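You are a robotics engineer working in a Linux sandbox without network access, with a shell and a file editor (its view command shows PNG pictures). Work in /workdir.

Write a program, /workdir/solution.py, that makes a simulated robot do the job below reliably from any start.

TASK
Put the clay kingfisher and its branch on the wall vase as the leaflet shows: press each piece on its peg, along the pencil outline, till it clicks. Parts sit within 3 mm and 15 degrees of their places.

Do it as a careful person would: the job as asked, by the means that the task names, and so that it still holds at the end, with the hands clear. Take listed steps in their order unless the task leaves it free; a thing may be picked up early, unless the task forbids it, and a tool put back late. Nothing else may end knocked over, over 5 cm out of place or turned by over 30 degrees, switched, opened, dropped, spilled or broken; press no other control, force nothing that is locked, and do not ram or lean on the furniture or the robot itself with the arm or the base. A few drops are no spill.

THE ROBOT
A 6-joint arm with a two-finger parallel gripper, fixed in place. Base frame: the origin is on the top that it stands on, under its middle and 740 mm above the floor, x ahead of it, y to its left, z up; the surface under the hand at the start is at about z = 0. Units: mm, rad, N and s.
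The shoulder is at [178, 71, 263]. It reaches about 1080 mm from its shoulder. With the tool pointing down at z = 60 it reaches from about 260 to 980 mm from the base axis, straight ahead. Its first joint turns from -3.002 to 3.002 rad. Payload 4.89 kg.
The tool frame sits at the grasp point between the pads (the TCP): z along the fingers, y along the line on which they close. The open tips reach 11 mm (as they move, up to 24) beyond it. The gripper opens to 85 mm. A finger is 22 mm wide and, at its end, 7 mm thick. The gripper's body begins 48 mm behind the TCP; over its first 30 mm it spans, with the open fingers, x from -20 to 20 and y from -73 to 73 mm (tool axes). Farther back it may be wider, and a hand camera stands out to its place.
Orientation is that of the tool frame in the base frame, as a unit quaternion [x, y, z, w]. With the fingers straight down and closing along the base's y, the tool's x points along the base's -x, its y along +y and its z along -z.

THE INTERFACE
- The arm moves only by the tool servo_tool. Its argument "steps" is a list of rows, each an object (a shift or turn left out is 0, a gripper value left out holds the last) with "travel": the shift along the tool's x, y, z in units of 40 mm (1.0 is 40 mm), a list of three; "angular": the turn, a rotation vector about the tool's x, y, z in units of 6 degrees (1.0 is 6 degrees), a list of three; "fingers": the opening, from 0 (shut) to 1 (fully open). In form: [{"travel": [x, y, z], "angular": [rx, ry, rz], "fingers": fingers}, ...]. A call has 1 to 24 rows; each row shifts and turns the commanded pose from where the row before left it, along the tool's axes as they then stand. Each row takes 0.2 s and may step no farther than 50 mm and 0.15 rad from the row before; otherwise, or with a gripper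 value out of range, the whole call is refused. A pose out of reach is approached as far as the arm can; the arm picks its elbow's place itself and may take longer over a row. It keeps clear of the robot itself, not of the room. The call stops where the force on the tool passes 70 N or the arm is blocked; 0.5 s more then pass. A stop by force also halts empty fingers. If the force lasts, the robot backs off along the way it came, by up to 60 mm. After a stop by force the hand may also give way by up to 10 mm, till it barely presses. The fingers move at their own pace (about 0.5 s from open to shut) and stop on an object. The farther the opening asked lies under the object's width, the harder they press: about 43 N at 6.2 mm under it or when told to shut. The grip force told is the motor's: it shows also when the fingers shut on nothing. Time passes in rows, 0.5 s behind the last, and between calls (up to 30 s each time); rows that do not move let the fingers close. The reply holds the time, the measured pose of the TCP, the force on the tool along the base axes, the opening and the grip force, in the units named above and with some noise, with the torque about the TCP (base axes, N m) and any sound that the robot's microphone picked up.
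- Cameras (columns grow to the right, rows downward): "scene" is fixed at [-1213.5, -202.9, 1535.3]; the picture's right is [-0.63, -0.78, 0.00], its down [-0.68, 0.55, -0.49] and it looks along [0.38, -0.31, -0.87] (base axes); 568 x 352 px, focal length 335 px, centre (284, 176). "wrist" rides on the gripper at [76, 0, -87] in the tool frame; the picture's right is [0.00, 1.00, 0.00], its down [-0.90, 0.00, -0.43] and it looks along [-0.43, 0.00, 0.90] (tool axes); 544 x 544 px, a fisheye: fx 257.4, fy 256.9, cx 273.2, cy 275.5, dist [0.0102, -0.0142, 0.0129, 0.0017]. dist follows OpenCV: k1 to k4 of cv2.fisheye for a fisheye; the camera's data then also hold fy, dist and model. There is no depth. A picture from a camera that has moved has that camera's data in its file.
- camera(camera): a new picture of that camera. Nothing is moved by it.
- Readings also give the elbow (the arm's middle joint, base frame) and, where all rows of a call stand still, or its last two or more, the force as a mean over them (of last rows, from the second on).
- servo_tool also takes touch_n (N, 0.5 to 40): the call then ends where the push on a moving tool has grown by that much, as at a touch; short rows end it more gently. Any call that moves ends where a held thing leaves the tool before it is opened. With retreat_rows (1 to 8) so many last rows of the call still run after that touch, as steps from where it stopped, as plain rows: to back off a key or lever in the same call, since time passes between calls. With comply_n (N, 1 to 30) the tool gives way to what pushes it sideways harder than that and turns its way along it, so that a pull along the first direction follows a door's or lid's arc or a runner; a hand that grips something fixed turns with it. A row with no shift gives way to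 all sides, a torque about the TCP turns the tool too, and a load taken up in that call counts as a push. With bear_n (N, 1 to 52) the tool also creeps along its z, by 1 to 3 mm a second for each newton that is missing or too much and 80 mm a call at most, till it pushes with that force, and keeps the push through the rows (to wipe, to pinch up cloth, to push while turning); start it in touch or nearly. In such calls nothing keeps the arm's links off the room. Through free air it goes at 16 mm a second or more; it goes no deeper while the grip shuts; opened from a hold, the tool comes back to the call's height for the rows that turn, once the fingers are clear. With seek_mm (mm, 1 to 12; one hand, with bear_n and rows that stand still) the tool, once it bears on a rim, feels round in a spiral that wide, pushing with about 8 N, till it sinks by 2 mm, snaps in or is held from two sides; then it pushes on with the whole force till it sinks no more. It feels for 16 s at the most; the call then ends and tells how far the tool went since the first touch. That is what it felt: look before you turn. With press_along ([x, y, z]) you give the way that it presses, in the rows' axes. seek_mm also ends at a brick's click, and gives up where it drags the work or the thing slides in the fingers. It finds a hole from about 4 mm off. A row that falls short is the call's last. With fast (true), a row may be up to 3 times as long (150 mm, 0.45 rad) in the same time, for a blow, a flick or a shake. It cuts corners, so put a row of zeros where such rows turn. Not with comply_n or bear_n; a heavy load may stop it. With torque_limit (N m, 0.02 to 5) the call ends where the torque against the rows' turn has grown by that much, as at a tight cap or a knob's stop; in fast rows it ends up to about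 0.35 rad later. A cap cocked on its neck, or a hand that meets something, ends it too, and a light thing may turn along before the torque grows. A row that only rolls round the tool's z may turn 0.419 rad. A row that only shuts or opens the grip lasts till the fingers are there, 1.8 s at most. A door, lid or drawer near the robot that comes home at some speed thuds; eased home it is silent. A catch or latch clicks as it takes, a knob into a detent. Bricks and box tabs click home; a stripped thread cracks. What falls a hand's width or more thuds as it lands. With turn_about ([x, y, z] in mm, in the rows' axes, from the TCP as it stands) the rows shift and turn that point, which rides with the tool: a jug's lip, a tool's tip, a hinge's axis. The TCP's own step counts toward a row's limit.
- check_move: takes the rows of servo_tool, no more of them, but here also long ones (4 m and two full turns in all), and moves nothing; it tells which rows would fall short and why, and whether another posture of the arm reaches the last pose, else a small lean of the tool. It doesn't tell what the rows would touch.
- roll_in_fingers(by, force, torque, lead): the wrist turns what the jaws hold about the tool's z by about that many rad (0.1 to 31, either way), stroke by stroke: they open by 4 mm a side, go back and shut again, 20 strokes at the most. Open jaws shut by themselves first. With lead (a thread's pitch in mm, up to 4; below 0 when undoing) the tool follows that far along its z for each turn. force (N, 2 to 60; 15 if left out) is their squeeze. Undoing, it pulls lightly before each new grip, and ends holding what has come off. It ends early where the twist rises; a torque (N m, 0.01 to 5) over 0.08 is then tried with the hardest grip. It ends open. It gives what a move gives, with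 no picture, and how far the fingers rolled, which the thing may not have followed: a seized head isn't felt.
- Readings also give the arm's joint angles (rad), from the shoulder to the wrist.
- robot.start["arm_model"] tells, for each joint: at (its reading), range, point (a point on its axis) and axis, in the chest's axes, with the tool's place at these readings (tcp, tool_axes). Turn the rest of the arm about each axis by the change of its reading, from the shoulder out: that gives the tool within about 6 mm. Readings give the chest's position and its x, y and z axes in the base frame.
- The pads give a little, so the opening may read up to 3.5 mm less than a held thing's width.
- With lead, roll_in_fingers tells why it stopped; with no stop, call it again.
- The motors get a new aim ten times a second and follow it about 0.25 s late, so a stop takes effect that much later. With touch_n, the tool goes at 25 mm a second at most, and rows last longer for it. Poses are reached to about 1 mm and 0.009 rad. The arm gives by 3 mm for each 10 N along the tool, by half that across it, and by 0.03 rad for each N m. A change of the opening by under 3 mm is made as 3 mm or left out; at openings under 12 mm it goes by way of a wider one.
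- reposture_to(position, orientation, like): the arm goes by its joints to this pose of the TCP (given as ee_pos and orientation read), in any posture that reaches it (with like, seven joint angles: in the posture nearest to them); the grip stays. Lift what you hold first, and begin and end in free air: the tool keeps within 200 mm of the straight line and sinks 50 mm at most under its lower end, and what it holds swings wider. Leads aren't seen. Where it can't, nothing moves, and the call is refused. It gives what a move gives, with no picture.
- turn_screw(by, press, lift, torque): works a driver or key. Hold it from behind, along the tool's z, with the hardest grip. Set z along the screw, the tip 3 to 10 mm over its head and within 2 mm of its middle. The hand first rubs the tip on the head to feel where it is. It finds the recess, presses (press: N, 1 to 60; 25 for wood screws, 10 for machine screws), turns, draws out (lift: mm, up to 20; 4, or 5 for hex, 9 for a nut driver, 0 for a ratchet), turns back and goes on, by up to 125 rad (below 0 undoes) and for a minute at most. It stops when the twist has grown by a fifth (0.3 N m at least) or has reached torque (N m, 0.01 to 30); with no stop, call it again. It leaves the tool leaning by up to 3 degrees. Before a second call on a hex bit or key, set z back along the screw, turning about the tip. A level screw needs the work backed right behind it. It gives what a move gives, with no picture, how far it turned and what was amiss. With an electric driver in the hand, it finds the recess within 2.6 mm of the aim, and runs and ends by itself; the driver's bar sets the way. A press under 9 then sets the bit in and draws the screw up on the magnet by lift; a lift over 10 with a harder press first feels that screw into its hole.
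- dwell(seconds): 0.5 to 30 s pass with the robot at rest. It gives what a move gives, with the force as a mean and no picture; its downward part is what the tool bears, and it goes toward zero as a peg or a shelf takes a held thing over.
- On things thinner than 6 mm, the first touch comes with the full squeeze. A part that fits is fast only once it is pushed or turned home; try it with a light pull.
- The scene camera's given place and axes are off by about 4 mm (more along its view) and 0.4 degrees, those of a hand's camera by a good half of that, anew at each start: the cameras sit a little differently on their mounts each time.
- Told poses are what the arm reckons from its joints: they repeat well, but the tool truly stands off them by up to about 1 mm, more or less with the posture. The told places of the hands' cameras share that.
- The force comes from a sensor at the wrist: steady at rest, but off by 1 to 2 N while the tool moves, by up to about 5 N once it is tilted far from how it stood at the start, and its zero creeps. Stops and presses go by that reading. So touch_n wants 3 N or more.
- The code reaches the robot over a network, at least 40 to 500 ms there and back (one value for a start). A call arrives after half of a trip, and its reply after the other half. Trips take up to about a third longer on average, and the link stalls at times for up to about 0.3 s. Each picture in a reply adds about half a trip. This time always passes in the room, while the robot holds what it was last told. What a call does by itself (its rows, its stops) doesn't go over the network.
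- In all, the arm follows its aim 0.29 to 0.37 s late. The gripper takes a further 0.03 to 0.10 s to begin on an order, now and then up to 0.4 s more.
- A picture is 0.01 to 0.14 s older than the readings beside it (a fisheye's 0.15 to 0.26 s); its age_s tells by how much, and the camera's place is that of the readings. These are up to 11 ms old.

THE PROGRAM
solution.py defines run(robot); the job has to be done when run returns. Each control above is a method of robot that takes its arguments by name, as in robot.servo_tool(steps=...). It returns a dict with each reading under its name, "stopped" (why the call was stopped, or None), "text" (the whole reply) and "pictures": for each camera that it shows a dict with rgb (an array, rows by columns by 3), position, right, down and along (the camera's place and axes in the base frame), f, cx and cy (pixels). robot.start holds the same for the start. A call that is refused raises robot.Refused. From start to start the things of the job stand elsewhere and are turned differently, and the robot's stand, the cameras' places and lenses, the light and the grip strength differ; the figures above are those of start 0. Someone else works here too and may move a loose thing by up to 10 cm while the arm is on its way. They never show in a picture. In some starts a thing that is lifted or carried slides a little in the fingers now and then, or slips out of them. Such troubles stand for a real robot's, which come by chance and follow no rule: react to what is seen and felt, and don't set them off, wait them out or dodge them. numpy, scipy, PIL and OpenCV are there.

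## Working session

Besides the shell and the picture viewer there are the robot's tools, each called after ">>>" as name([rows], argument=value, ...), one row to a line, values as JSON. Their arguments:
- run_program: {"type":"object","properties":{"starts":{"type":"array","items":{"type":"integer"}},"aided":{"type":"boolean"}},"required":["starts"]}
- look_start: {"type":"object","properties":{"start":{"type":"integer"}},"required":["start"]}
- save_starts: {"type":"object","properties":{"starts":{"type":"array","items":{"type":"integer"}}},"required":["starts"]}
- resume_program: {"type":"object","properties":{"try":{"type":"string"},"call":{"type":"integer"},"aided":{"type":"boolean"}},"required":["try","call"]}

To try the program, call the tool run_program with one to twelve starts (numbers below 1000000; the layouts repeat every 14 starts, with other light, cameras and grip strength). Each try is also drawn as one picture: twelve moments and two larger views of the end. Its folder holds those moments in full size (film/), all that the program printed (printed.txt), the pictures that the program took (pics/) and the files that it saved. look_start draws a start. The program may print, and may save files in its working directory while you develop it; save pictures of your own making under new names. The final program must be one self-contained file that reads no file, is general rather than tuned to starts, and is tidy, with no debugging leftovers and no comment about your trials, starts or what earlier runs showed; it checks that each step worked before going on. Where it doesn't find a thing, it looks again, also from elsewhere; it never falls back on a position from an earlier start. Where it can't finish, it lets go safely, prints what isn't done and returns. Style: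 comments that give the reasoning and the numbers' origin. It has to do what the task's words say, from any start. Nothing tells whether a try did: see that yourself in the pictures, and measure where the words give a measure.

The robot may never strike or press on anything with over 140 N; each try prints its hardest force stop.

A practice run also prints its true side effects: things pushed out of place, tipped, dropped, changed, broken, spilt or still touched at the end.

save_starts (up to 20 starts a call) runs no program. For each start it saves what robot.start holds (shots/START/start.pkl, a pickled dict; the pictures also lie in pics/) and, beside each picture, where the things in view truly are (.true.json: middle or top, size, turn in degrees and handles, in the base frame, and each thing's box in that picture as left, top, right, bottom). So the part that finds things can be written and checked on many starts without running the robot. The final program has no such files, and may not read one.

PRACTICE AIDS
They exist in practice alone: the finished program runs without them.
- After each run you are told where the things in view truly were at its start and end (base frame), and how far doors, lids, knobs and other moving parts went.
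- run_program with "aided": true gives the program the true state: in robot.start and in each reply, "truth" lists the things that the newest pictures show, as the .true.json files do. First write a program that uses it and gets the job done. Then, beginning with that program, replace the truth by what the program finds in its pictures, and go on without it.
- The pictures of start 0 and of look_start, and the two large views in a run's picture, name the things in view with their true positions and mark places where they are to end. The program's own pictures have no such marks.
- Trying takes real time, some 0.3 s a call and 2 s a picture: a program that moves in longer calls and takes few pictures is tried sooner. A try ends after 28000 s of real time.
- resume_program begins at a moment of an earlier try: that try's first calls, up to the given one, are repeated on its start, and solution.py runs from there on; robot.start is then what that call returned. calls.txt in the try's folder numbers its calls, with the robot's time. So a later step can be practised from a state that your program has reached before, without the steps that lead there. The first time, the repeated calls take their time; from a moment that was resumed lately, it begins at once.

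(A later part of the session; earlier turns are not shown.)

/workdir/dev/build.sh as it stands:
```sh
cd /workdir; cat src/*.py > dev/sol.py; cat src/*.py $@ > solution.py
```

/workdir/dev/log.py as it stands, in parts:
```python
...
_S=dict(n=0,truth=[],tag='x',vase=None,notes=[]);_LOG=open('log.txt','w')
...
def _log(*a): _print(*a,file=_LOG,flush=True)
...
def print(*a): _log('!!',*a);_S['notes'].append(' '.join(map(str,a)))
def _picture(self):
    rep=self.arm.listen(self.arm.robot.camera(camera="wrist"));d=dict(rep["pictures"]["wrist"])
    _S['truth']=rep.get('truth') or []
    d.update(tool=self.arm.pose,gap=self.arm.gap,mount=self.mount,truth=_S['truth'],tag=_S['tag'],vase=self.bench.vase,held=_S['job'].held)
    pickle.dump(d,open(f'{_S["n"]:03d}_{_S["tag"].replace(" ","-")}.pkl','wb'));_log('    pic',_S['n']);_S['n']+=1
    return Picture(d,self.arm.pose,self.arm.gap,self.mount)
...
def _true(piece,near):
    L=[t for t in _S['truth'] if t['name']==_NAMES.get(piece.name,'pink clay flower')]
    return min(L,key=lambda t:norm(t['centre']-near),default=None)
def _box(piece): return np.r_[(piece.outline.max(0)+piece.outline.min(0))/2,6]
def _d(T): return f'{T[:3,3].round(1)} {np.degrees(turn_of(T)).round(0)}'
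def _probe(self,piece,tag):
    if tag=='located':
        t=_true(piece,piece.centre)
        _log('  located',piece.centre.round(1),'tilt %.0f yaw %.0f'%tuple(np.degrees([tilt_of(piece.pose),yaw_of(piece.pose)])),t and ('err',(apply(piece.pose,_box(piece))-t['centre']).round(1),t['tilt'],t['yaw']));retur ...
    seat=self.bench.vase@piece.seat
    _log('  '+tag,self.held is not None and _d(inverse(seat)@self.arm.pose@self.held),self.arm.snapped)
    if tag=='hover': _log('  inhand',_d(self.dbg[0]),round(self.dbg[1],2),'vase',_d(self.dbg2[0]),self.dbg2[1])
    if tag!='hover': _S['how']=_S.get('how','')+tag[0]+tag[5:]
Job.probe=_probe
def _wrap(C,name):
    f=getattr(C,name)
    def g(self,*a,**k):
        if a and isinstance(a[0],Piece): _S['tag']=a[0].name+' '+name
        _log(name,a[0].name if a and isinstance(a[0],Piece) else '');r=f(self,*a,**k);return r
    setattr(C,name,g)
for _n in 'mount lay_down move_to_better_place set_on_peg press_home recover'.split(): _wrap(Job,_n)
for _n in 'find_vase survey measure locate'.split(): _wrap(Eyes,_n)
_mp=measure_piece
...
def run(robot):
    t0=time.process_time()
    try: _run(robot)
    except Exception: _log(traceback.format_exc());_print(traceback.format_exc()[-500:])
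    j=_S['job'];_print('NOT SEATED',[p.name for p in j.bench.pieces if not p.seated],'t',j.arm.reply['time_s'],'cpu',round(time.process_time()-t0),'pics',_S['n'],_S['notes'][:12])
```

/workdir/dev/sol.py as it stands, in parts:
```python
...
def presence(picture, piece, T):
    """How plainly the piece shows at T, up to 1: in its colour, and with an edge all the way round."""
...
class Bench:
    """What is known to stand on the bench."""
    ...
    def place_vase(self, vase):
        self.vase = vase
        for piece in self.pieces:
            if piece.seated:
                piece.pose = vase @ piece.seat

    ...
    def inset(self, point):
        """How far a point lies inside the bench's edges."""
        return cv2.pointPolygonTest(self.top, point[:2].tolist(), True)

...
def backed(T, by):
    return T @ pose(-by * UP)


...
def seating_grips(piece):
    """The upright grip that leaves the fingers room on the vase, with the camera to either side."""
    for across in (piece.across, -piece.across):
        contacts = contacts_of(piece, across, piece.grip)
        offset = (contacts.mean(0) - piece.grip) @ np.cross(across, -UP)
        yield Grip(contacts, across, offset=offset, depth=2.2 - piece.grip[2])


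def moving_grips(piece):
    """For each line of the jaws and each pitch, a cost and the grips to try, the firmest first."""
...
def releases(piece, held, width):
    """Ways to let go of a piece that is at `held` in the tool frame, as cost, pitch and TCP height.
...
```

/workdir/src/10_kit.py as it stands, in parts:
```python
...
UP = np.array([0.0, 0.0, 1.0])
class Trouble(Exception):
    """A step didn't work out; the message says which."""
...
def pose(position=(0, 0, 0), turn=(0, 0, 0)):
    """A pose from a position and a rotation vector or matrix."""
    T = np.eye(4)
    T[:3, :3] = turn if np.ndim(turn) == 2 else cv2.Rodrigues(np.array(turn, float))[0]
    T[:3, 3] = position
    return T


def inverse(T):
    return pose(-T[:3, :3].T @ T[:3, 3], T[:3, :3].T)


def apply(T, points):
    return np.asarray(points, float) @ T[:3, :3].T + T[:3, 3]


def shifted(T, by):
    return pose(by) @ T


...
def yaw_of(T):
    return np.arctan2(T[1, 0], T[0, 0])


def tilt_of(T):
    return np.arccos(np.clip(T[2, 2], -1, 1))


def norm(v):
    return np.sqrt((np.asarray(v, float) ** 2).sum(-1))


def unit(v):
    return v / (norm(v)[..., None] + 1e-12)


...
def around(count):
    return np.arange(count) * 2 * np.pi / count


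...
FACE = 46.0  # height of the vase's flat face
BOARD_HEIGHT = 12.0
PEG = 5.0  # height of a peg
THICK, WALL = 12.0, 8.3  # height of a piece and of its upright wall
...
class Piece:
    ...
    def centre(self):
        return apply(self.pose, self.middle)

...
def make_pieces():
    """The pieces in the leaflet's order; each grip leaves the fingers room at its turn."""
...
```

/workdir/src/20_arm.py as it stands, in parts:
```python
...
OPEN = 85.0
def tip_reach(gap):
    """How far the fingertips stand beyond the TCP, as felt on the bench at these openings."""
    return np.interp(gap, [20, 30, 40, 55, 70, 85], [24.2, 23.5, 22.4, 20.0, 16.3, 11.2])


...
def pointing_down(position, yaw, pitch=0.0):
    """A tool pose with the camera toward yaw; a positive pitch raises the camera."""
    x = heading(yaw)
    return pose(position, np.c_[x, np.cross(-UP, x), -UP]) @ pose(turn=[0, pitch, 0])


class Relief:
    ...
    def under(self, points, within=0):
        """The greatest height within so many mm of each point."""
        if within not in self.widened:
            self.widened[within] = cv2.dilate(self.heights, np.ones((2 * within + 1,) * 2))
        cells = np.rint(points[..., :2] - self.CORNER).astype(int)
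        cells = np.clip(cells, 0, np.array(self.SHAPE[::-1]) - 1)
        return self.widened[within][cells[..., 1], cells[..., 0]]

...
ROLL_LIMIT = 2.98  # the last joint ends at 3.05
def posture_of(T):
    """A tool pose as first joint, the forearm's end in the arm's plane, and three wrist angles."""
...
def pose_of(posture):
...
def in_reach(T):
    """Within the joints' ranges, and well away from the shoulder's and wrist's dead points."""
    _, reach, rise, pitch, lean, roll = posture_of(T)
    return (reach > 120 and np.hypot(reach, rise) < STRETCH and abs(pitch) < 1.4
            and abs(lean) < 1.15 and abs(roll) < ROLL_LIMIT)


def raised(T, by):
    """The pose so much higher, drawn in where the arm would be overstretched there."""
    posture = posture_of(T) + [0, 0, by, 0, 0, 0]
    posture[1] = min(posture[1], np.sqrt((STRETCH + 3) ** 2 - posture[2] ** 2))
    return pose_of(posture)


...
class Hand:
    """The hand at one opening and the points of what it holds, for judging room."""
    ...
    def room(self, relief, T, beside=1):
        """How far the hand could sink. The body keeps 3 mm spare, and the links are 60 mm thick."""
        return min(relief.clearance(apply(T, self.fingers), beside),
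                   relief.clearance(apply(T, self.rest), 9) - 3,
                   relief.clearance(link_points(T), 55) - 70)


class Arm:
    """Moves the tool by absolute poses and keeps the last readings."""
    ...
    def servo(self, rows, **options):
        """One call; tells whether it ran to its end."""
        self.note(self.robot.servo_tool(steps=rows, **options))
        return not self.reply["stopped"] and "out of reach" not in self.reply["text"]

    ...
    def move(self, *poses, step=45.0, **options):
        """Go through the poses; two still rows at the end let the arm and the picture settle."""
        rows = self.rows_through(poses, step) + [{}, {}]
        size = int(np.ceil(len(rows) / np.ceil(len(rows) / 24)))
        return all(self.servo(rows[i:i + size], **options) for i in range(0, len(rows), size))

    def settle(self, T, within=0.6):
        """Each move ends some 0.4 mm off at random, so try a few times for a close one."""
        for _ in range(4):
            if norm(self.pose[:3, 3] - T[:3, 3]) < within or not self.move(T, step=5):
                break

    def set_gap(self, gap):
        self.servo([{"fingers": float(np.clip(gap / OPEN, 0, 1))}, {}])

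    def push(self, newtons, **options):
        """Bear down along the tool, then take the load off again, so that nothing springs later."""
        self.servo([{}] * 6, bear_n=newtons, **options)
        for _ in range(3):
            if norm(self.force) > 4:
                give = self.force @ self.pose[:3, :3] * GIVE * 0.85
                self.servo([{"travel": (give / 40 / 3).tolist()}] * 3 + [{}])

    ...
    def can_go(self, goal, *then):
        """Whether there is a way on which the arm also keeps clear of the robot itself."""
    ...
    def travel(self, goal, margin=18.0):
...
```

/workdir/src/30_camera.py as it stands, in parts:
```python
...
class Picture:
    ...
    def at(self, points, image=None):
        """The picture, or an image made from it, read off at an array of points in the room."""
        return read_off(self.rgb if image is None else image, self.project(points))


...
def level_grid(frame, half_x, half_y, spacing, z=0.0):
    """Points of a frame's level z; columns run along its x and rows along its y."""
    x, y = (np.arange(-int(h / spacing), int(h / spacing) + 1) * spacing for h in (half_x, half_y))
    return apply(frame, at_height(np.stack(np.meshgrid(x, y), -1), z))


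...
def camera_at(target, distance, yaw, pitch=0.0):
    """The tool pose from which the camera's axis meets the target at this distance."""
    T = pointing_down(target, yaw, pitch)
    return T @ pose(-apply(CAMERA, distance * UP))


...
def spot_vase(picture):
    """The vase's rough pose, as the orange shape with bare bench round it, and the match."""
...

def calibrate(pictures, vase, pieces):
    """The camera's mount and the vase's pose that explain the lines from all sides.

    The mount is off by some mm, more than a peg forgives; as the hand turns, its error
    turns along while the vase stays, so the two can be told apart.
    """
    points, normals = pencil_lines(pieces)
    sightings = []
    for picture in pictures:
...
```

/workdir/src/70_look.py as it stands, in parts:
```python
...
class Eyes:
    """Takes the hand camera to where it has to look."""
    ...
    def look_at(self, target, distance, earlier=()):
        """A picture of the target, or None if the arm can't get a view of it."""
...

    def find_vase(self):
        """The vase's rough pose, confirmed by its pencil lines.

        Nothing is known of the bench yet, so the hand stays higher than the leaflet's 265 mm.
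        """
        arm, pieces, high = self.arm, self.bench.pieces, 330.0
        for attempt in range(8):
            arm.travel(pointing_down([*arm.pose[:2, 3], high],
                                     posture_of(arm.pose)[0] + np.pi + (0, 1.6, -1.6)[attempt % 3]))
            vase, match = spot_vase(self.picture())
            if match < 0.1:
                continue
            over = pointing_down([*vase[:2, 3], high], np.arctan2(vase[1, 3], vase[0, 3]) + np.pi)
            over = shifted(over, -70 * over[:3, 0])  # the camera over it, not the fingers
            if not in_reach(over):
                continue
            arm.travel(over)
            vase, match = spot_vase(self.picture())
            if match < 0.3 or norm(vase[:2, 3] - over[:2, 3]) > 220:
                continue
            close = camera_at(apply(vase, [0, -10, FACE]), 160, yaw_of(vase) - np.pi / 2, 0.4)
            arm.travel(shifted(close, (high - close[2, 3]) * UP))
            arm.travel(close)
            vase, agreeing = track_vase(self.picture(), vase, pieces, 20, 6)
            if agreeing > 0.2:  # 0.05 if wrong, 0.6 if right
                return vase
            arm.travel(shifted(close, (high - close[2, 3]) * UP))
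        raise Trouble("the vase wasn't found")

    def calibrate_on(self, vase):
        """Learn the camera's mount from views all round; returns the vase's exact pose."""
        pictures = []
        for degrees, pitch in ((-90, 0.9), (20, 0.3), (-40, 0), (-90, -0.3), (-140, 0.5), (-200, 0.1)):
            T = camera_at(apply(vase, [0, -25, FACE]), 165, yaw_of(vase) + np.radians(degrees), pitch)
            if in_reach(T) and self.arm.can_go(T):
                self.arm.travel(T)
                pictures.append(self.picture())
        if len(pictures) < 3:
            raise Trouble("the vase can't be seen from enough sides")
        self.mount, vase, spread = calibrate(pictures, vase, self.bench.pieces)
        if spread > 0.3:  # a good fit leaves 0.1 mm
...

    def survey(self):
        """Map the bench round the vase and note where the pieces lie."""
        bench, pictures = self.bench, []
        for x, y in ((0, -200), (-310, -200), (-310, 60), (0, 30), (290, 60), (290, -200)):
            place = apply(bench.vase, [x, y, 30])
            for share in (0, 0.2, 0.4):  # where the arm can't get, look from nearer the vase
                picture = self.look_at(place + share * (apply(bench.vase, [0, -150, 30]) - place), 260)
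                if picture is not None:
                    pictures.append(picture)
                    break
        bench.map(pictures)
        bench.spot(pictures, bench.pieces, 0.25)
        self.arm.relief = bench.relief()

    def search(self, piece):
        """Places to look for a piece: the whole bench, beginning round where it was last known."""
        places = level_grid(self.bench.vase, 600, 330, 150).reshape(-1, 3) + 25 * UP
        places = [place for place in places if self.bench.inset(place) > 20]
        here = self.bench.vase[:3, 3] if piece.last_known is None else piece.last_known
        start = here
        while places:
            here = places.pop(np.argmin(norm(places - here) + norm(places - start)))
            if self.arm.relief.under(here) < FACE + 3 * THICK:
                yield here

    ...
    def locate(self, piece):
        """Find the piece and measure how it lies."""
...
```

```bash
cd /workdir && cat > src/90_job.py <<'E'
# ---------------------------------------------------------------- the job

class Job:
    """Handles the pieces, one after the other."""

    def __init__(self, robot):
        self.arm, self.bench = Arm(robot), Bench(make_pieces())
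        self.eyes = Eyes(self.arm, self.bench)
        self.mishaps = (Trouble, robot.Refused)
        self.held = self.width = None  # the held piece's pose in the tool frame, and its width

    # ---- taking and laying down

    def holding(self):
        """No piece is thinner than 8 mm where it is held, and the pads give by 3.5 mm at most."""
        return self.held is not None and self.arm.gap > 4

    def check_hold(self):
        if not self.holding():
            raise Trouble("it slipped out of the fingers")

    def take(self, piece, grip):
        """Close the jaws on the piece; tells whether the arm could get to it with this grip."""
        arm, T = self.arm, piece.pose @ grip.tool
        opening = grip.opening(arm.relief, piece.pose)
        if opening is None or not arm.can_go(backed(T, 25), T):
            return False
        arm.set_gap(opening)
        arm.travel(backed(T, 25))
        arm.settle(backed(T, 13))
        if not arm.move(T, step=4, touch_n=8) and norm(arm.pose[:3, 3] - T[:3, 3]) > 2:
            raise Trouble("the fingers met something")
        arm.settle(T, within=0.9)
        arm.set_gap(0)
        self.held, self.width = inverse(arm.pose) @ T @ inverse(grip.closed), grip.width
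        self.held[1, 3] = inverse(grip.closed)[1, 3]  # the jaws centre it
        arm.load = apply(self.held, piece.points)
        if abs(arm.gap - grip.width + 1) > 4:
            self.let_go(piece, opening)
            raise Trouble("the jaws didn't close on it as they should")
        piece.pose = None
        return True

    def look_in_hand(self, piece, picture):
        """Measure how the piece sits in the fingers, where it may have slid; tells if that worked."""
        self.check_hold()
        arm = self.arm
        T, share = fit_edges([picture], piece.points, arm.pose @ self.held, (5, 3, 2, 1.5, 1.2),
                             (0.3, 0.3, 4, 2, 2, 1))
        if share > 0.4:  # a right fit gets about 0.8
            self.held = inverse(arm.pose) @ T
            arm.load = apply(self.held, piece.points)
        return share > 0.4

    def let_go(self, piece, opening):
        arm = self.arm
        piece.pose = arm.pose @ self.held
        self.held, arm.load = None, np.zeros((0, 3))
        arm.set_gap(opening)
        arm.move(backed(arm.pose, 28), step=7)

    def free_places(self, piece):
        """Points of bare, level ground in easy reach, the nearest to the vase's foot first."""
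        bench, relief = self.bench, self.arm.relief
        places = level_grid(bench.vase, 360, 300, 30).reshape(-1, 3) * [1, 1, 0]
        patch = level_grid(np.eye(4), piece.radius + 40, piece.radius + 40, 5).reshape(-1, 3)
        foot = apply(bench.vase, [0, -200, 0])
        offered = []
        for place in sorted(places, key=lambda p: norm(p - foot) + 1.5 * abs(norm(p) - 600)):
            heights = relief.under(place + patch)
            if (np.ptp(heights) == 0 and heights[0] <= BOARD_HEIGHT and bench.inset(place) > 120
                    and all(norm(place - other) > 70 for other in offered)):
                offered.append(place)
                yield place + heights[0] * UP

    def lay_down(self, piece):
        """Put the held piece on bare ground, face up if the hand can turn that far."""
        arm = self.arm
        places, taken = list(islice(self.free_places(piece), 6)), []
        hand, middle = Hand(self.width + 8), apply(self.held, piece.middle)
        for (_, pitch, height), place in product(sorted(releases(piece, self.held, self.width)), places):
            poses = [pointing_down(height * UP, yaw, pitch) for yaw in around(18)]
            poses = [shifted(T, place - apply(T, middle) * [1, 1, 0]) for T in poses]
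            # The hand pitches farthest when the jaws' line is square to the arm.
            poses.sort(key=lambda T: abs(T[:3, 1] @ unit(place)) + 0.1 * abs(posture_of(T)[5]))
            for T in poses:
                above = shifted(T, 16 * UP)
                if (tuple(place) not in taken and in_reach(T) and in_reach(backed(T, 28))
                        and hand.room(arm.relief, T) > -0.5 and arm.can_go(above, T, backed(T, 28))):
                    arm.travel(above)
                    arm.move(shifted(T, -0.5 * UP), step=4, touch_n=5)
                    self.check_hold()
                    if arm.pose[2, 3] < T[2, 3] + 8:
                        return self.let_go(piece, self.width + 10)
                    taken.append(tuple(place))  # something has been put there meanwhile
        raise Trouble("there is no place to lay it down")

    def move_to_better_place(self, piece):
        """Lay a piece that leans, lies face down or is hard to reach where the next grip is easy."""
        arm, plans = self.arm, []
        for cost, grips in moving_grips(piece):
            grip = next((g for g in grips if g.opening(arm.relief, piece.pose)), None)
            if grip is not None:
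                release = min(releases(piece, inverse(grip.closed), grip.width), default=[np.inf])
                plans.append((cost + 2 * (1 - grip.hold) + release[0], grip))
        for _, grip in sorted(plans, key=lambda plan: plan[0])[:30]:
            if self.take(piece, grip):
                arm.move(raised(arm.pose, 20), step=10)
                self.look_in_hand(piece, self.eyes.picture())
                return self.lay_down(piece)
        raise Trouble("the fingers can't get at it")

    # ---- seating

    def take_for_seat(self, piece):
        """Grip the piece as it is to go on the vase; tells whether that can be done as it lies."""
        if tilt_of(piece.pose) > 0.01:
            return False
        seat, lying = self.bench.vase @ piece.seat, piece.pose

        def roll(T, grip):
            return abs(posture_of(T @ grip.tool)[5])

        options = [(lying @ pose(turn=spin * UP), grip) for spin in around(piece.symmetry)
                   for grip in seating_grips(piece) if roll(seat, grip) < ROLL_LIMIT - 0.15]
        for T, grip in sorted(options, key=lambda option: roll(*option) + roll(seat, option[1])):
            piece.pose = T
            if self.take(piece, grip):
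                return True
        return False

    def over_seat(self, piece, height, aside=0.0):
        """The tool pose that holds the piece so high over its seat and so far off its neighbour."""
        return self.bench.vase @ shifted(piece.seat, aside * piece.aside + height * UP) @ inverse(self.held)

    def line_up(self, piece):
        """Stop 40 mm short of the seat, where one picture shows both the piece and its outline."""
        arm, bench = self.arm, self.bench
        for lost in (False, True):
            if lost:
                self.eyes.find_vase()
            arm.travel(self.over_seat(piece, 17 if piece.carrier else 29) @ pose([-40, 0, 0]), margin=8)
            picture = self.eyes.picture()
            if not self.look_in_hand(piece, picture) or tilt_of(self.held) < np.pi - 0.2:
                raise Trouble("it has slid in the fingers")
            vase, agreeing = track_vase(picture, bench.vase, bench.pieces, 10, 3, apply(arm.pose, arm.load))
            if agreeing > 0.4:  # 0.85 if right and under 0.25 if wrong
                return bench.place_vase(vase)
        raise Trouble("its outline doesn't show")

    def set_on_peg(self, piece):
        """Lower the piece over its peg and press with 20 N, as much as the grip bears."""
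        arm, snaps = self.arm, self.arm.snaps

        def on_peg():
            self.check_hold()
            return arm.snaps > snaps or arm.pose[2, 3] < self.over_seat(piece, PEG - 2)[2, 3]

        arm.move(self.over_seat(piece, 29), self.over_seat(piece, 15, 0.8), step=14)
        arm.settle(self.over_seat(piece, 14, 0.8), within=1.2)
        self.check_hold()
        if not arm.move(self.over_seat(piece, 7.5, 0.8), step=3, touch_n=6):
            raise Trouble("something is in its way")
        arm.settle(self.over_seat(piece, 7, 0.3), within=0.5)
        self.check_hold()
        arm.move(self.over_seat(piece, 0, 0.3), step=1.5, touch_n=4)
        if not on_peg():
            arm.push(20, seek_mm=4)
        elif arm.snaps == snaps:
            arm.push(20)
        if not on_peg():
            raise Trouble("its hole didn't find the peg")
        self.let_go(piece, self.width + 4)

    def press_home(self, piece):
        """Press on top with the shut fingertips, beside the piece's own peg if it has one."""
        arm, snaps, point = self.arm, self.arm.snaps, THICK * UP
        for other in self.bench.pieces:
            if other.carrier == piece.name:
                peg = other.seat[:3, 3] - piece.seat[:3, 3]
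                point = peg + (THICK * UP if other.seated else 12.5 * unit(point - peg))
        T = min((piece.pose @ grip.tool for grip in seating_grips(piece)),
                key=lambda T: abs(posture_of(T)[5] - 0.8 * posture_of(arm.pose)[5]))
        T = pointing_down(apply(piece.pose, point) + tip_reach(0) * UP, yaw_of(T))
        arm.set_gap(0)
        arm.travel(backed(T, 8), margin=6)
        arm.move(backed(T, -3), step=2, touch_n=4)
        for newtons in (36, 52, 52):  # push fits take up to 45 N
            if arm.snaps == snaps:
                arm.push(newtons)
        arm.move(backed(T, 25), step=8)

    def mount(self, piece):
        """One try to get the piece onto its peg, or at least into a pose from which it can be."""
        arm, bench = self.arm, self.bench
        if any(other.name == piece.carrier and not other.seated for other in bench.pieces):
            raise Trouble(f"the {piece.carrier} isn't there to take it")
        self.eyes.locate(piece)
        at_seat = norm((piece.pose - bench.vase @ piece.seat)[:3, 3]) < 3
        arm.relief = bench.relief(without=piece)
        if not self.take_for_seat(piece):
            return self.move_to_better_place(piece)
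        if at_seat and not arm.move(raised(arm.pose, 6), step=1, touch_n=4) and self.holding():
            self.let_go(piece, self.width + 4)  # it withstands a light pull, so it is home already
        else:
            arm.move(raised(arm.pose, 20), step=10)
            self.line_up(piece)
            snaps = arm.snaps
            self.set_on_peg(piece)
            if arm.snaps <= snaps:
                self.press_home(piece)
            if arm.snaps <= snaps:
                raise Trouble("it didn't click")
        piece.seated = True
        bench.place_vase(bench.vase)

    def recover(self, piece):
        """After a mishap, get the hand into free air and empty."""
        arm = self.arm
        arm.servo([{}] * 4)  # jaws that have lost their piece shut meanwhile
        if self.held is not None and not self.holding():
            piece.last_known, piece.pose = apply(arm.pose @ self.held, piece.middle), None
            self.held, arm.load = None, np.zeros((0, 3))
        arm.move(raised(arm.pose, 25), step=8)
        if self.holding():
            self.lay_down(piece)

    def keep_trying(self, piece):
        """Turning a piece over takes up to three of the tries."""
        step = self.mount
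        for tries in range(1, 20):
            if piece.seated or (tries > 12 and step == self.mount):
                return
            try:
                step(piece)
                step = self.mount
            except self.mishaps as mishap:
                print(f"{piece.name}: {mishap}")
                step = self.recover
        raise Trouble(f"the {piece.name} can't be put down")

    def inspect(self):
        """Check by sight that all is still in place, and by the count of snaps that it is fast."""
        arm, bench, pictures = self.arm, self.bench, []
        arm.relief = bench.relief()
        for _ in range(2):
            picture = self.eyes.look_at(apply(bench.vase, [0, -30, FACE]), 190, pictures)
            pictures += [picture] if picture else []
        for piece in bench.pieces:
            if piece.seated and all(presence(p, piece, piece.pose) < 0.04 for p in pictures) and pictures:
                piece.seated = False
        seated = [piece for piece in bench.pieces if piece.seated]
        for piece in seated:
            if arm.snaps < len(seated):
                self.press_home(piece)

    def do(self):
        bench = self.bench
        self.eyes.get_bearings()
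        for _ in range(3):
            for piece in bench.pieces:
                self.keep_trying(piece)
            self.inspect()
            if all(piece.seated for piece in bench.pieces):
                break

    def withdraw(self):
        """Set down whatever is still held, and raise the open hand clear of the work."""
        arm = self.arm
        if self.holding():
            arm.move(shifted(arm.pose, -arm.pose[2, 3] * UP), step=5, touch_n=5)
            arm.set_gap(self.width + 8)
        arm.move(raised(arm.pose, max(0, 200 - arm.pose[2, 3])))
        arm.set_gap(OPEN)


def run(robot):
    job = Job(robot)
    try:
        job.do()
    except job.mishaps as mishap:
        print(f"Giving up: {mishap}")
    finally:
        job.withdraw()
    missing = [piece.name for piece in job.bench.pieces if not piece.seated]
    print("Not on the vase: " + ", ".join(missing) if missing else "All pieces have clicked home.")
E
python3 - <<'E'
def sub(f,a,b):
    s=open(f).read(); assert s.count(a)==1,(f,a); open(f,'w').write(s.replace(a,b))
f='src/70_look.py'
s=open(f).read();a=s.index("    def find_vase");b=s.index("    def survey")
s=s[:a]+'''    def find_vase(self):
        """Find the vase by its shape and confirm it by its pencil lines.

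        Nothing may be known of the bench yet, so the hand stays higher than the leaflet's 265 mm.
        """
        arm, bench, high = self.arm, self.bench, 330.0
        for attempt in range(9):
            # First look round on the spot, then from farther to either side.
            posture = posture_of(arm.pose)
            swing = posture[0] + (0, 0, 0, 0.5, 0, 0, -1, 0, 0)[attempt]
            roll = (0, 1.6, -1.6)[attempt % 3]
            lookout = pose_of([swing, np.clip(posture[1], 250, 600), 0, 0, 0, roll])
            arm.move(raised(arm.pose, high - arm.pose[2, 3]))
            arm.travel(raised(lookout, high - lookout[2, 3]))
            vase, match = spot_vase(self.picture())
            if match < 0.1:
                continue
            over = pointing_down([*vase[:2, 3], high], np.arctan2(vase[1, 3], vase[0, 3]) + np.pi)
            over = shifted(over, -70 * over[:3, 0])  # the camera over it, not the fingers
            if not in_reach(over):
                continue
            arm.travel(over)
            vase, match = spot_vase(self.picture())
            if match < 0.3 or norm(vase[:2, 3] - over[:2, 3]) > 220:
                continue
            close = camera_at(apply(vase, [0, -10, FACE]), 160, yaw_of(vase) - np.pi / 2, 0.4)
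            arm.travel(shifted(close, (high - close[2, 3]) * UP))
            arm.travel(close)
            vase[2, 3] = 0 if bench.vase is None else bench.vase[2, 3]
            vase, agreeing = track_vase(self.picture(), vase, bench.pieces, 20, 6)
            if agreeing > 0.2:  # with the camera's mount still unknown, 0.6 if right and 0.1 if wrong
                bench.place_vase(vase)
                arm.relief = bench.relief()
                return
        raise Trouble("the vase wasn't found")

    def calibrate(self):
        """Learn the camera's mount and the vase's exact pose from all round; tells if that worked."""
        arm, bench, pictures = self.arm, self.bench, []
        middle = apply(bench.vase, [0, -25, FACE])
        for degrees, pitch in ((-90, 0.9), (20, 0.3), (-40, 0), (-90, -0.3), (-140, 0.5), (-200, 0.1)):
            T = camera_at(middle, 165, yaw_of(bench.vase) + np.radians(degrees), pitch)
            if in_reach(T) and arm.can_go(T):
                arm.travel(T)
                pictures.append(self.picture())
        if len(pictures) < 3:
            return False
        mount, vase, spread = fit_mount(pictures, bench.vase, bench.pieces)
        if spread < 0.3:  # a good fit leaves 0.1 mm
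            self.mount, bench.vase = mount, vase
        return spread < 0.3

'''+s[b:]
s=s.replace('''    def search(self''','''    def get_bearings(self):
        self.arm.relief = self.bench.relief()
        for _ in range(3):
            try:
                self.find_vase()
                if self.calibrate():
                    return self.survey()
            except Trouble as trouble:
                print(trouble)
        raise Trouble("the vase couldn't be measured")

    def search(self''')
open(f,'w').write(s)
sub('src/30_camera.py','def calibrate(','def fit_mount(')
f='dev/log.py'
s=open(f).read();a=s.index("def _probe");b=s.index("def _wrap")
s=s[:a]+'''def _after(C,name,fn):
    f=getattr(C,name)
    def g(self,*a,**k):
        j=_S['job'];pre=(None if j.held is None else j.held.copy(),j.bench.vase);r=f(self,*a,**k);fn(j,a,r,pre);return r
    setattr(C,name,g)
def _loc(j,a,r,pre):
    piece=a[0];t=_true(piece,piece.centre);_S['piece']=piece
    _log('  located',piece.centre.round(1),'tilt %.0f yaw %.0f'%tuple(np.degrees([tilt_of(piece.pose),yaw_of(piece.pose)])),t and ('err',(apply(piece.pose,_box(piece))-t['centre']).round(1),t['tilt'],t['yaw']))
_after(Eyes,'locate',_loc)
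_after(Job,'look_in_hand',lambda j,a,r,pre:_log('  inhand',r,'%.2f'%_S['share'],_d(inverse(pre[0])@j.held)))
_after(Job,'take',lambda j,a,r,pre:r and _log('  took width %.1f gap %.1f hold %.2f'%(a[1].width,j.arm.gap,a[1].hold),'tilt %.0f'%np.degrees(np.pi-tilt_of(j.arm.pose)),'held',_d(j.held)))
_pu=Arm.push
def _push(self,n,**o):
    j=_S['job'];at=lambda:j.held is not None and _d(inverse(j.bench.vase@_S['piece'].seat)@self.pose@j.held)
    b=at();_pu(self,n,**o);_log('  push',n,o or '',b,'->',at(),self.snaps)
    if o: _S['seeks']=_S.get('seeks',[])+[_S['piece'].name]
Arm.push=_push
_fe=fit_edges
def fit_edges(*a,**k):
    r=_fe(*a,**k);_S['share']=r[1];return r
_tv=track_vase
def track_vase(p,v,*a):
    r=_tv(p,v,*a);_log('  vase',_d(inverse(v)@r[0]),'%.2f'%r[1]);return r
'''+s[b:]
s=s.replace("set_on_peg press_home recover","line_up press_home recover inspect").replace("find_vase survey measure locate","find_vase survey measure locate")
s=s.replace("        if a and isinstance(a[0],Piece): _S['tag']=a[0].name+' '+name","        _S['tag']=a[0].name+' '+name if a and isinstance(a[0],Piece) else name")
s=s.replace("'pics',_S['n'],","'pics',_S['n'],'seeks',_S.get('seeks'),")
s=s.replace("held=_S['job'].held)","held=_S['job'].held,bench={k:v for k,v in vars(self.bench).items() if k!='pieces'},poses=[(p.pose,p.seated) for p in self.bench.pieces])")
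open(f,'w').write(s)
E
cat > /tmp/a.py <<'E'
from ds import *
T=pointing_down([466.9,-417.3,323],np.pi);print(posture_of(T), posture_of(pointing_down([466.9,-417.3,323],posture_of(T)[0]+np.pi)))
E
dev/py /tmp/a.py; bash dev/build.sh dev/log.py; du -sh runs; df -h /workdir | tail -1
```

```text
[ -1.02999814 467.23090536 302.           0.           0.          -1.02999814] [ -1.02999814 467.23090536 302.           0.           0.           0.        ]
1.6G	runs
/dev/vda        252G  3.0G   79G   4% /
```

>>> run_program(starts=[10,4,6,11], aided=true)

```text
start 10: the program ran to its end; ended at 956 s after 595 calls; force stops 0; side effects: none; picture: runs/013_start10/film.png
truly, at the start (base frame, mm): terracotta wall vase middle [574.0, -319.0, 26.0], turned -43.0 degrees; clay kingfisher body middle [408.0, -457.0, 8.0], turned 69.0 degrees; clay kingfisher tail middle [425.0, -79.0, 18.0], turned 89.0 degrees; clay kingfisher head middle [379.0, 33.0, 20.0], turned 156.0 degrees; clay kingfisher beak middle [344.0, -116.0, 18.0], turned -75.0 degrees; clay kingfisher wing middle [266.0, -469.0, 6.0], turned -134.0 degrees; clay kingfisher eye middle [485.0, -16.0, 18.0], turned -58.0 degrees; long clay branch middle [525.0, -600.0, 6.0], turned -106.0 degrees; short clay twig middle [818.0, -523.0, 18.0], turned 40.0 degrees; green clay leaf middle [685.0, -544.0, 18.0], turned 35.0 degrees; yellow clay leaf middle [880.0, -468.0, 18.0], turned 113.0 degrees; clay fish middle [245.0, -55.0, 18.0], turned 5.0 degrees; pink clay flower middle [687.0, -415.0, 18.0], turned -29.0 degrees; pink clay flower middle [603.0, -495.0, 18.0], turned -69.0 degrees; pink clay flower middle [750.0, -449.0, 18.0], turned 164.0 degrees; kingfisher leaflet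 middle [753.0, -131.0, 133.0], turned -45.0 degrees
truly, at the end (base frame, mm): terracotta wall vase middle [571.0, -317.0, 26.0], turned -43.0 degrees; clay kingfisher body middle [537.0, -315.0, 54.0], turned -43.0 degrees; clay kingfisher tail middle [489.0, -355.0, 52.0], turned -42.0 degrees; clay kingfisher head middle [581.0, -276.0, 54.0], turned -42.0 degrees; clay kingfisher beak middle [620.0, -315.0, 52.0], turned -42.0 degrees; clay kingfisher wing middle [534.0, -311.0, 63.0], turned -41.0 degrees; clay kingfisher eye middle [588.0, -281.0, 63.0], turned 4.0 degrees; long clay branch middle [575.0, -363.0, 52.0], turned -43.0 degrees; short clay twig middle [532.0, -379.0, 52.0], turned -43.0 degrees; green clay leaf middle [591.0, -335.0, 52.0], turned -43.0 degrees; yellow clay leaf middle [581.0, -392.0, 52.0], turned -42.0 degrees; clay fish middle [504.0, -402.0, 52.0], turned -43.0 degrees; pink clay flower middle [554.0, -418.0, 52.0], turned -43.0 degrees; pink clay flower middle [623.0, -349.0, 52.0], turned 28.0 degrees; pink clay flower middle [474.0, -326.0, 52.0], turned 173.0 degrees; kingfisher leaflet middle [753.0, -131.0, 133.0], turned -45.0 degrees
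NOT SEATED [] t 956.2 cpu 53 pics 89 seeks None ['All pieces have clicked home.']

start 4: the program ran to its end; ended at 1550 s after 971 calls; force stops 0; side effects: none; picture: runs/013_start4/film.png
truly, at the start (base frame, mm): terracotta wall vase middle [483.0, -310.0, 26.0], turned -48.0 degrees; clay kingfisher body middle [227.0, -309.0, 15.0], turned 34.0 degrees; clay kingfisher tail middle [183.0, -160.0, 18.0], turned 98.0 degrees; clay kingfisher head middle [344.0, 21.0, 20.0], turned -97.0 degrees; clay kingfisher beak middle [274.0, -116.0, 18.0], turned -75.0 degrees; clay kingfisher wing middle [182.0, -69.0, 18.0], turned -55.0 degrees; clay kingfisher eye middle [303.0, -273.0, 18.0], turned -173.0 degrees; long clay branch middle [710.0, -489.0, 18.0], turned -122.0 degrees; short clay twig middle [639.0, -706.0, 13.0], turned 176.0 degrees; green clay leaf middle [495.0, -495.0, 6.0], turned -85.0 degrees; yellow clay leaf middle [766.0, -445.0, 18.0], turned 165.0 degrees; clay fish middle [450.0, -131.0, 18.0], turned -137.0 degrees; pink clay flower middle [725.0, -558.0, 18.0], turned -58.0 degrees; pink clay flower middle [436.0, -723.0, 6.0], turned 5.0 degrees
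truly, at the end (base frame, mm): terracotta wall vase middle [483.0, -309.0, 26.0], turned -47.0 degrees; clay kingfisher body middle [227.0, -309.0, 15.0], turned 34.0 degrees; clay kingfisher tail middle [398.0, -341.0, 52.0], turned -48.0 degrees; clay kingfisher head middle [497.0, -269.0, 54.0], turned -47.0 degrees; clay kingfisher beak middle [532.0, -312.0, 52.0], turned -48.0 degrees; clay kingfisher eye middle [504.0, -274.0, 63.0], turned -55.0 degrees; long clay branch middle [484.0, -356.0, 52.0], turned -47.0 degrees; green clay leaf middle [502.0, -329.0, 52.0], turned -48.0 degrees; yellow clay leaf middle [487.0, -384.0, 52.0], turned -47.0 degrees; clay fish middle [409.0, -388.0, 52.0], turned -48.0 degrees; pink clay flower middle [459.0, -408.0, 52.0], turned 24.0 degrees; pink clay flower middle [387.0, -310.0, 52.0], turned -48.0 degrees; pink clay flower middle [533.0, -346.0, 52.0], turned -47.0 degrees; bird ware board middle [293.0, -117.0, 6.0], turned -45.0 degrees; kingfisher leaflet middle [682.0, -131.0, 133.0], turned -45.0 degrees
NOT SEATED ['body', 'wing', 'twig'] t 1550.1 cpu 127 pics 194 seeks None ["body: the fingers can't get at it", "body: the fingers can't get at it", "body: the fingers can't get at it", "body: the fingers can't get at it", "body: the fingers can't get at it", "body: the fingers can't get at it", "wing: the body isn't there to take it", "wing: the body isn't there to take it", "wing: the body isn't there to take it", "wing: the body isn't there to take it", "wing: the body isn't there to take it", "wing: the body isn't there to take it"]

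start 6: the program ran to its end; ended at 998 s after 621 calls; force stops 0; side effects: none; picture: runs/013_start6/film.png
truly, at the start (base frame, mm): terracotta wall vase middle [633.0, -171.0, 26.0], turned -43.0 degrees; clay kingfisher body middle [417.0, -117.0, 20.0], turned -152.0 degrees; clay kingfisher tail middle [376.0, 147.0, 18.0], turned 75.0 degrees; clay kingfisher head middle [468.0, -275.0, 8.0], turned 39.0 degrees; clay kingfisher beak middle [415.0, 25.0, 18.0], turned -75.0 degrees; clay kingfisher wing middle [543.0, 123.0, 18.0], turned 152.0 degrees; clay kingfisher eye middle [314.0, 144.0, 6.0], turned 77.0 degrees; long clay branch middle [669.0, -468.0, 13.0], turned -151.0 degrees; short clay twig middle [584.0, -512.0, 6.0], turned 91.0 degrees; green clay leaf middle [754.0, -355.0, 18.0], turned 145.0 degrees; yellow clay leaf middle [892.0, -376.0, 18.0], turned 2.0 degrees; clay fish middle [452.0, -30.0, 18.0], turned -106.0 degrees; pink clay flower middle [807.0, -175.0, 6.0], turned -6.0 degrees
truly, at the end (base frame, mm): terracotta wall vase middle [633.0, -168.0, 26.0], turned -42.0 degrees; clay kingfisher body middle [600.0, -166.0, 54.0], turned -43.0 degrees; clay kingfisher tail middle [551.0, -207.0, 52.0], turned -42.0 degrees; clay kingfisher head middle [643.0, -127.0, 54.0], turned -43.0 degrees; clay kingfisher beak middle [682.0, -167.0, 52.0], turned -43.0 degrees; clay kingfisher wing middle [597.0, -163.0, 63.0], turned -41.0 degrees; clay kingfisher eye middle [650.0, -132.0, 63.0], turned 133.0 degrees; long clay branch middle [638.0, -215.0, 52.0], turned -43.0 degrees; short clay twig middle [595.0, -231.0, 52.0], turned -43.0 degrees; green clay leaf middle [653.0, -186.0, 52.0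], turned -43.0 degrees; yellow clay leaf middle [643.0, -243.0, 52.0], turned -42.0 degrees; clay fish middle [566.0, -253.0, 52.0], turned -42.0 degrees; pink clay flower middle [617.0, -269.0, 52.0], turned 28.0 degrees; pink clay flower middle [685.0, -200.0, 52.0], turned 172.0 degrees; pink clay flower middle [536.0, -177.0, 52.0], turned 173.0 degrees; foliage ware board middle [838.0, -378.0, 6.0], turned -45.0 degrees
NOT SEATED [] t 997.7 cpu 61 pics 93 seeks ['head', 'tail', 'yellow leaf', 'left flower', 'lower flower'] ['All pieces have clicked home.']

start 11: the program ran to its end; ended at 1621 s after 985 calls; force stops 1, the hardest at 70 N; side effects: none; picture: runs/013_start11/film.png
truly, at the start (base frame, mm): terracotta wall vase middle [625.0, 74.0, 26.0], turned 0.0 degrees; clay kingfisher body middle [403.0, -48.0, 20.0], turned -152.0 degrees; clay kingfisher tail middle [490.0, -19.0, 11.0], turned 173.0 degrees; clay kingfisher head middle [285.0, 171.0, 20.0], turned 0.0 degrees; clay kingfisher beak middle [326.0, 61.0, 18.0], turned -30.0 degrees; clay kingfisher wing middle [452.0, -229.0, 6.0], turned 138.0 degrees; clay kingfisher eye middle [528.0, -104.0, 6.0], turned -87.0 degrees; long clay branch middle [805.0, 81.0, 18.0], turned 164.0 degrees; short clay twig middle [772.0, -124.0, 14.0], turned -111.0 degrees; green clay leaf middle [913.0, 183.0, 18.0], turned -168.0 degrees; yellow clay leaf middle [998.0, -22.0, 18.0], turned 21.0 degrees; clay fish middle [183.0, 128.0, 6.0], turned 95.0 degrees; pink clay flower middle [977.0, 106.0, 18.0], turned -131.0 degrees; pink clay flower middle [872.0, 134.0, 18.0], turned 100.0 degrees; kingfisher leaflet middle [607.0, 346.0, 133.0], turned -1.0 degrees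; bird ware board middle [340.0, 75.0, 6.0], turned 0.0 degrees
truly, at the end (base frame, mm): terracotta wall vase middle [621.0, 77.0, 26.0], turned -1.0 degrees; clay kingfisher body middle [595.0, 57.0, 54.0], turned -1.0 degrees; clay kingfisher tail middle [490.0, -19.0, 11.0], turned 173.0 degrees; clay kingfisher head middle [602.0, 115.0, 54.0], turned -1.0 degrees; clay kingfisher beak middle [657.0, 111.0, 52.0], turned -2.0 degrees; clay kingfisher wing middle [590.0, 58.0, 63.0], turned -1.0 degrees; clay kingfisher eye middle [610.0, 116.0, 63.0], turned 67.0 degrees; long clay branch middle [655.0, 45.0, 52.0], turned -3.0 degrees; short clay twig middle [633.0, 5.0, 52.0], turned -2.0 degrees; green clay leaf middle [648.0, 77.0, 52.0], turned -2.0 degrees; yellow clay leaf middle [678.0, 28.0, 52.0], turned -2.0 degrees; clay fish middle [626.0, -31.0, 52.0], turned -2.0 degrees; pink clay flower middle [675.0, -9.0, 52.0], turned 69.0 degrees; pink clay flower middle [682.0, 88.0, 52.0], turned 70.0 degrees; pink clay flower middle [554.0, 8.0, 52.0], turned 143.0 degrees; foliage ware board middle [899.0, 57.0, 6.0], turned 3.0 degrees
NOT SEATED ['tail'] t 1621.0 cpu 109 pics 178 seeks ['body', 'beak', 'wing', 'yellow leaf', 'lower flower', 'upper flower'] ["tail: the fingers can't get at it", "tail: the fingers can't get at it", "tail: the fingers can't get at it", "tail: the fingers can't get at it", "tail: the fingers can't get at it", "tail: the fingers can't get at it", "beak: the jaws didn't close on it as they should", 'beak: it slipped out of the fingers', 'beak: it slipped out of the fingers', "beak: the jaws didn't close on it as they should", "tail: the fingers can't get at it", "tail: the fingers can't get at it"]
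```

```bash
cd /workdir && cat > dev/lg <<'E'
#!/bin/bash
# condensed log: dev/lg rundir [pattern-of-piece] 
awk -v P="$2" '/^mount/{on=(P==""||$0~P)} on' runs/$1/log.txt | grep -v '^      \|^    pic\|^locate\|^measure\|^line_up\|^mount' | cut -c1-${W:-140}
E
chmod +x dev/lg; dev/lg 013_start4 'body' | head -5;  dev/lg 013_start4 'twig' | head -5; dev/lg 013_start11 tail | head -5; echo; dev/lg 013_start11 'beak|fish'; grep -n 'passes\|70 N\|blocked' runs/013_start11/log.txt | head; grep -h 'seek_mm.*->' runs/013_*/log.txt
```

```text
  merit 0.82 [0.88, 0.83, 0.79]
  located [ 227.2 -307.8   12. ] tilt 13 yaw 34 ('err', array([ 1.1,  0.2, -3. ]), 14, 34.0)
move_to_better_place body
!! body: the fingers can't get at it
recover body
  merit 0.76 [0.85, 0.84, 0.86]
  located [ 640.5 -706.3   13.3] tilt 20 yaw 176 ('err', array([1.3, 0. , 0.3]), 21, 176.0)
move_to_better_place twig
!! twig: the fingers can't get at it
recover twig
  merit 0.57 [0.84, 0.44, 0.7]
  merit 0.63 [0.78, 0.43, 0.72, 0.34]
  located [491.7 -20.8  10.4] tilt 31 yaw 171 ('err', array([ 0.7, -0.1,  0.2]), 35, 173.0)
move_to_better_place tail
!! tail: the fingers can't get at it

  merit 0.70 [0.24, 0.78, 0.28]
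  located [323.3  64.1  18. ] tilt 0 yaw -31 ('err', array([-0.2,  2.2,  0. ]), 0, -30.0)
move_to_better_place beak
!! beak: the jaws didn't close on it as they should
recover beak
  merit 0.70 [0.63, 0.08, 0.69]
  located [324.4  63.4  18. ] tilt 0 yaw -34 ('err', array([0.9, 1.4, 0. ]), 0, -33.0)
move_to_better_place beak
  took width 11.3 gap 13.7 hold 0.60 tilt 15 held [-1.6  0.2 30.2] [  2. 165.   0.]
!! beak: it slipped out of the fingers
recover beak
  merit 0.68 [0.69, 0.31, 0.77]
  located [325.1  63.5  18. ] tilt 0 yaw -35 ('err', array([1.6, 0.4, 0. ]), 0, -34.0)
move_to_better_place beak
  took width 11.3 gap 13.7 hold 0.60 tilt 16 held [-2.4  0.2 29.8] [  1. 164.   0.]
!! beak: it slipped out of the fingers
recover beak
  merit 0.69 [0.69, 0.1, 0.61]
  located [324.9  65.1  18. ] tilt 0 yaw -37 ('err', array([1.4, 0.9, 0. ]), 0, -36.0)
move_to_better_place beak
!! beak: the jaws didn't close on it as they should
recover beak
  merit 0.70 [0.69, 0.07, 0.6]
  located [325.6  65.5  18. ] tilt 0 yaw -39 ('err', array([1. , 1.2, 0. ]), 0, -38.0)
move_to_better_place beak
  took width 11.3 gap 14.1 hold 0.60 tilt 15 held [-1.2  0.2 30.1] [  1. 165.  -0.]
  inhand True 0.66 [ 0.1 -0.1  0. ] [-0.  0. -0.]
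lay_down beak
  merit 0.53 [0.53, 0.49, 0.38]
  merit 0.56 [0.4, 0.46, 0.37, 0.74]
  located [ 612.5 -164.5    6. ] tilt 0 yaw -22 ('err', array([1.2, 1. , 0. ]), 0, -20.0)
  took width 13.2 gap 14.4 hold 0.51 tilt 0 held [ 6.5  0.2 25.8] [  -2. -180.   -0.]
  inhand True 0.83 [0.  0.8 0. ] [ 0.  0. -1.]
  vase [-0.4  2.4  0. ] [ 0.  0. -0.] 0.71
  push 20 {'seek_mm': 4} [-0.3 -0.2  3.7] [-0.  0. -0.] -> [-0.5 -1.3  0. ] [0. 1. 0.] 3
  merit 0.70 [0.56, 0.59, 0.2]
  located [183.8 131.1   6. ] tilt 0 yaw 81 ('err', array([1. , 3.4, 0. ]), 180, 95.0)
move_to_better_place fish
  took width 48.3 gap 48.3 hold 0.45 tilt 30 held [-9.4 -0.  24.3] [104. 116.  28.]
  inhand True 0.76 [ 0.6 -0.5  0.1] [ 1. -0. -0.]
lay_down fish
  merit 0.75 [0.7, 0.19, 0.51]
  located [ 586.7 -128.5    6. ] tilt 180 yaw 77 ('err', array([1.6, 1.8, 0. ]), 180, 77.0)
move_to_better_place fish
  took width 18.5 gap 18.6 hold 0.88 tilt 45 held [ 2.6  0.1 17.2] [ 67.   4. 161.]
  inhand True 0.71 [-0.9 -0.2  0.2] [-0.  1. -0.]
lay_down fish
  merit 0.68 [0.63, 0.54, 0.54]
  located [ 606.7 -135.6    6. ] tilt 0 yaw 153 ('err', array([0.6, 0.7, 0. ]), 0, 154.0)
  took width 18.5 gap 18.6 hold 0.64 tilt 0 held [-0.3  0.1 26.1] [-180.  -10.   -0.]
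  inhand True 0.77 [ 0.2  0.9 -0. ] [0. 0. 0.]
  vase [ 0.7 -2.5  0. ] [ 0.  0. -1.] 0.69
  push 20  [ 0.  -0.1  1.4] [ 0. -0.  0.] -> [ 0.1  0.6 -0.1] [ 0. -0.  0.] 13
inspect 
384:      575.8 2  [318.9  71.2  41.4] F [ 2. -0.  1.] gap 14.1  stopped in row 2: the force on the tool passed its limit at 70 N (the 
  push 20 {'seek_mm': 4} [ 0.2 -0.2  3.6] [-0. -0. -0.] -> [-1.6  1.4  1.7] [-0. -0. -0.] 0
  push 20 {'seek_mm': 4} [-0.3 -0.2  3.7] [-0.  0. -0.] -> [-0.5 -1.3  0. ] [0. 1. 0.] 3
  push 20 {'seek_mm': 4} [-0.2  0.3  3. ] [ 0. -0.  0.] -> [-0.9 -0.1 -0.5] [ 0.  1. -0.] 5
  push 20 {'seek_mm': 4} [-0.5 -0.6  3.1] [-0.  0. -0.] -> [-0.6 -0.3 -0.2] [ 0.  1. -0.] 8
  push 20 {'seek_mm': 4} [-0.2 -0.6  3. ] [ 0.  0. -0.] -> [-0.4 -0.9 -0.2] [ 0.  0. -0.] 11
  push 20 {'seek_mm': 4} [-0.  -0.2  3. ] [ 0.  0. -0.] -> [-0.2 -0.7 -0.1] [ 0.  2. -0.] 12
  push 20 {'seek_mm': 4} [ 0.6 -0.6  3.8] [ 0. -1. -0.] -> [0.  0.7 0.4] [-0. -0. -0.] 2
  push 20 {'seek_mm': 4} [-0.   0.   4.3] [ 0. -0. -0.] -> [-1.2  0.9  0.3] [ 0. -0. -0.] 3
  push 20 {'seek_mm': 4} [-0.   0.2  4.1] [-0. -0. -0.] -> [-1.1  0.2  0.3] [ 1.  1. -0.] 9
  push 20 {'seek_mm': 4} [ 0.1 -0.6  3.8] [ 0.  0. -0.] -> [-0.2 -0.7  0.5] [-0. -0. -0.] 11
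  push 20 {'seek_mm': 4} [-0.6  0.1  3.3] [ 0. -0. -0.] -> [-1.  -0.1  0.3] [ 0.  0. -0.] 12
```

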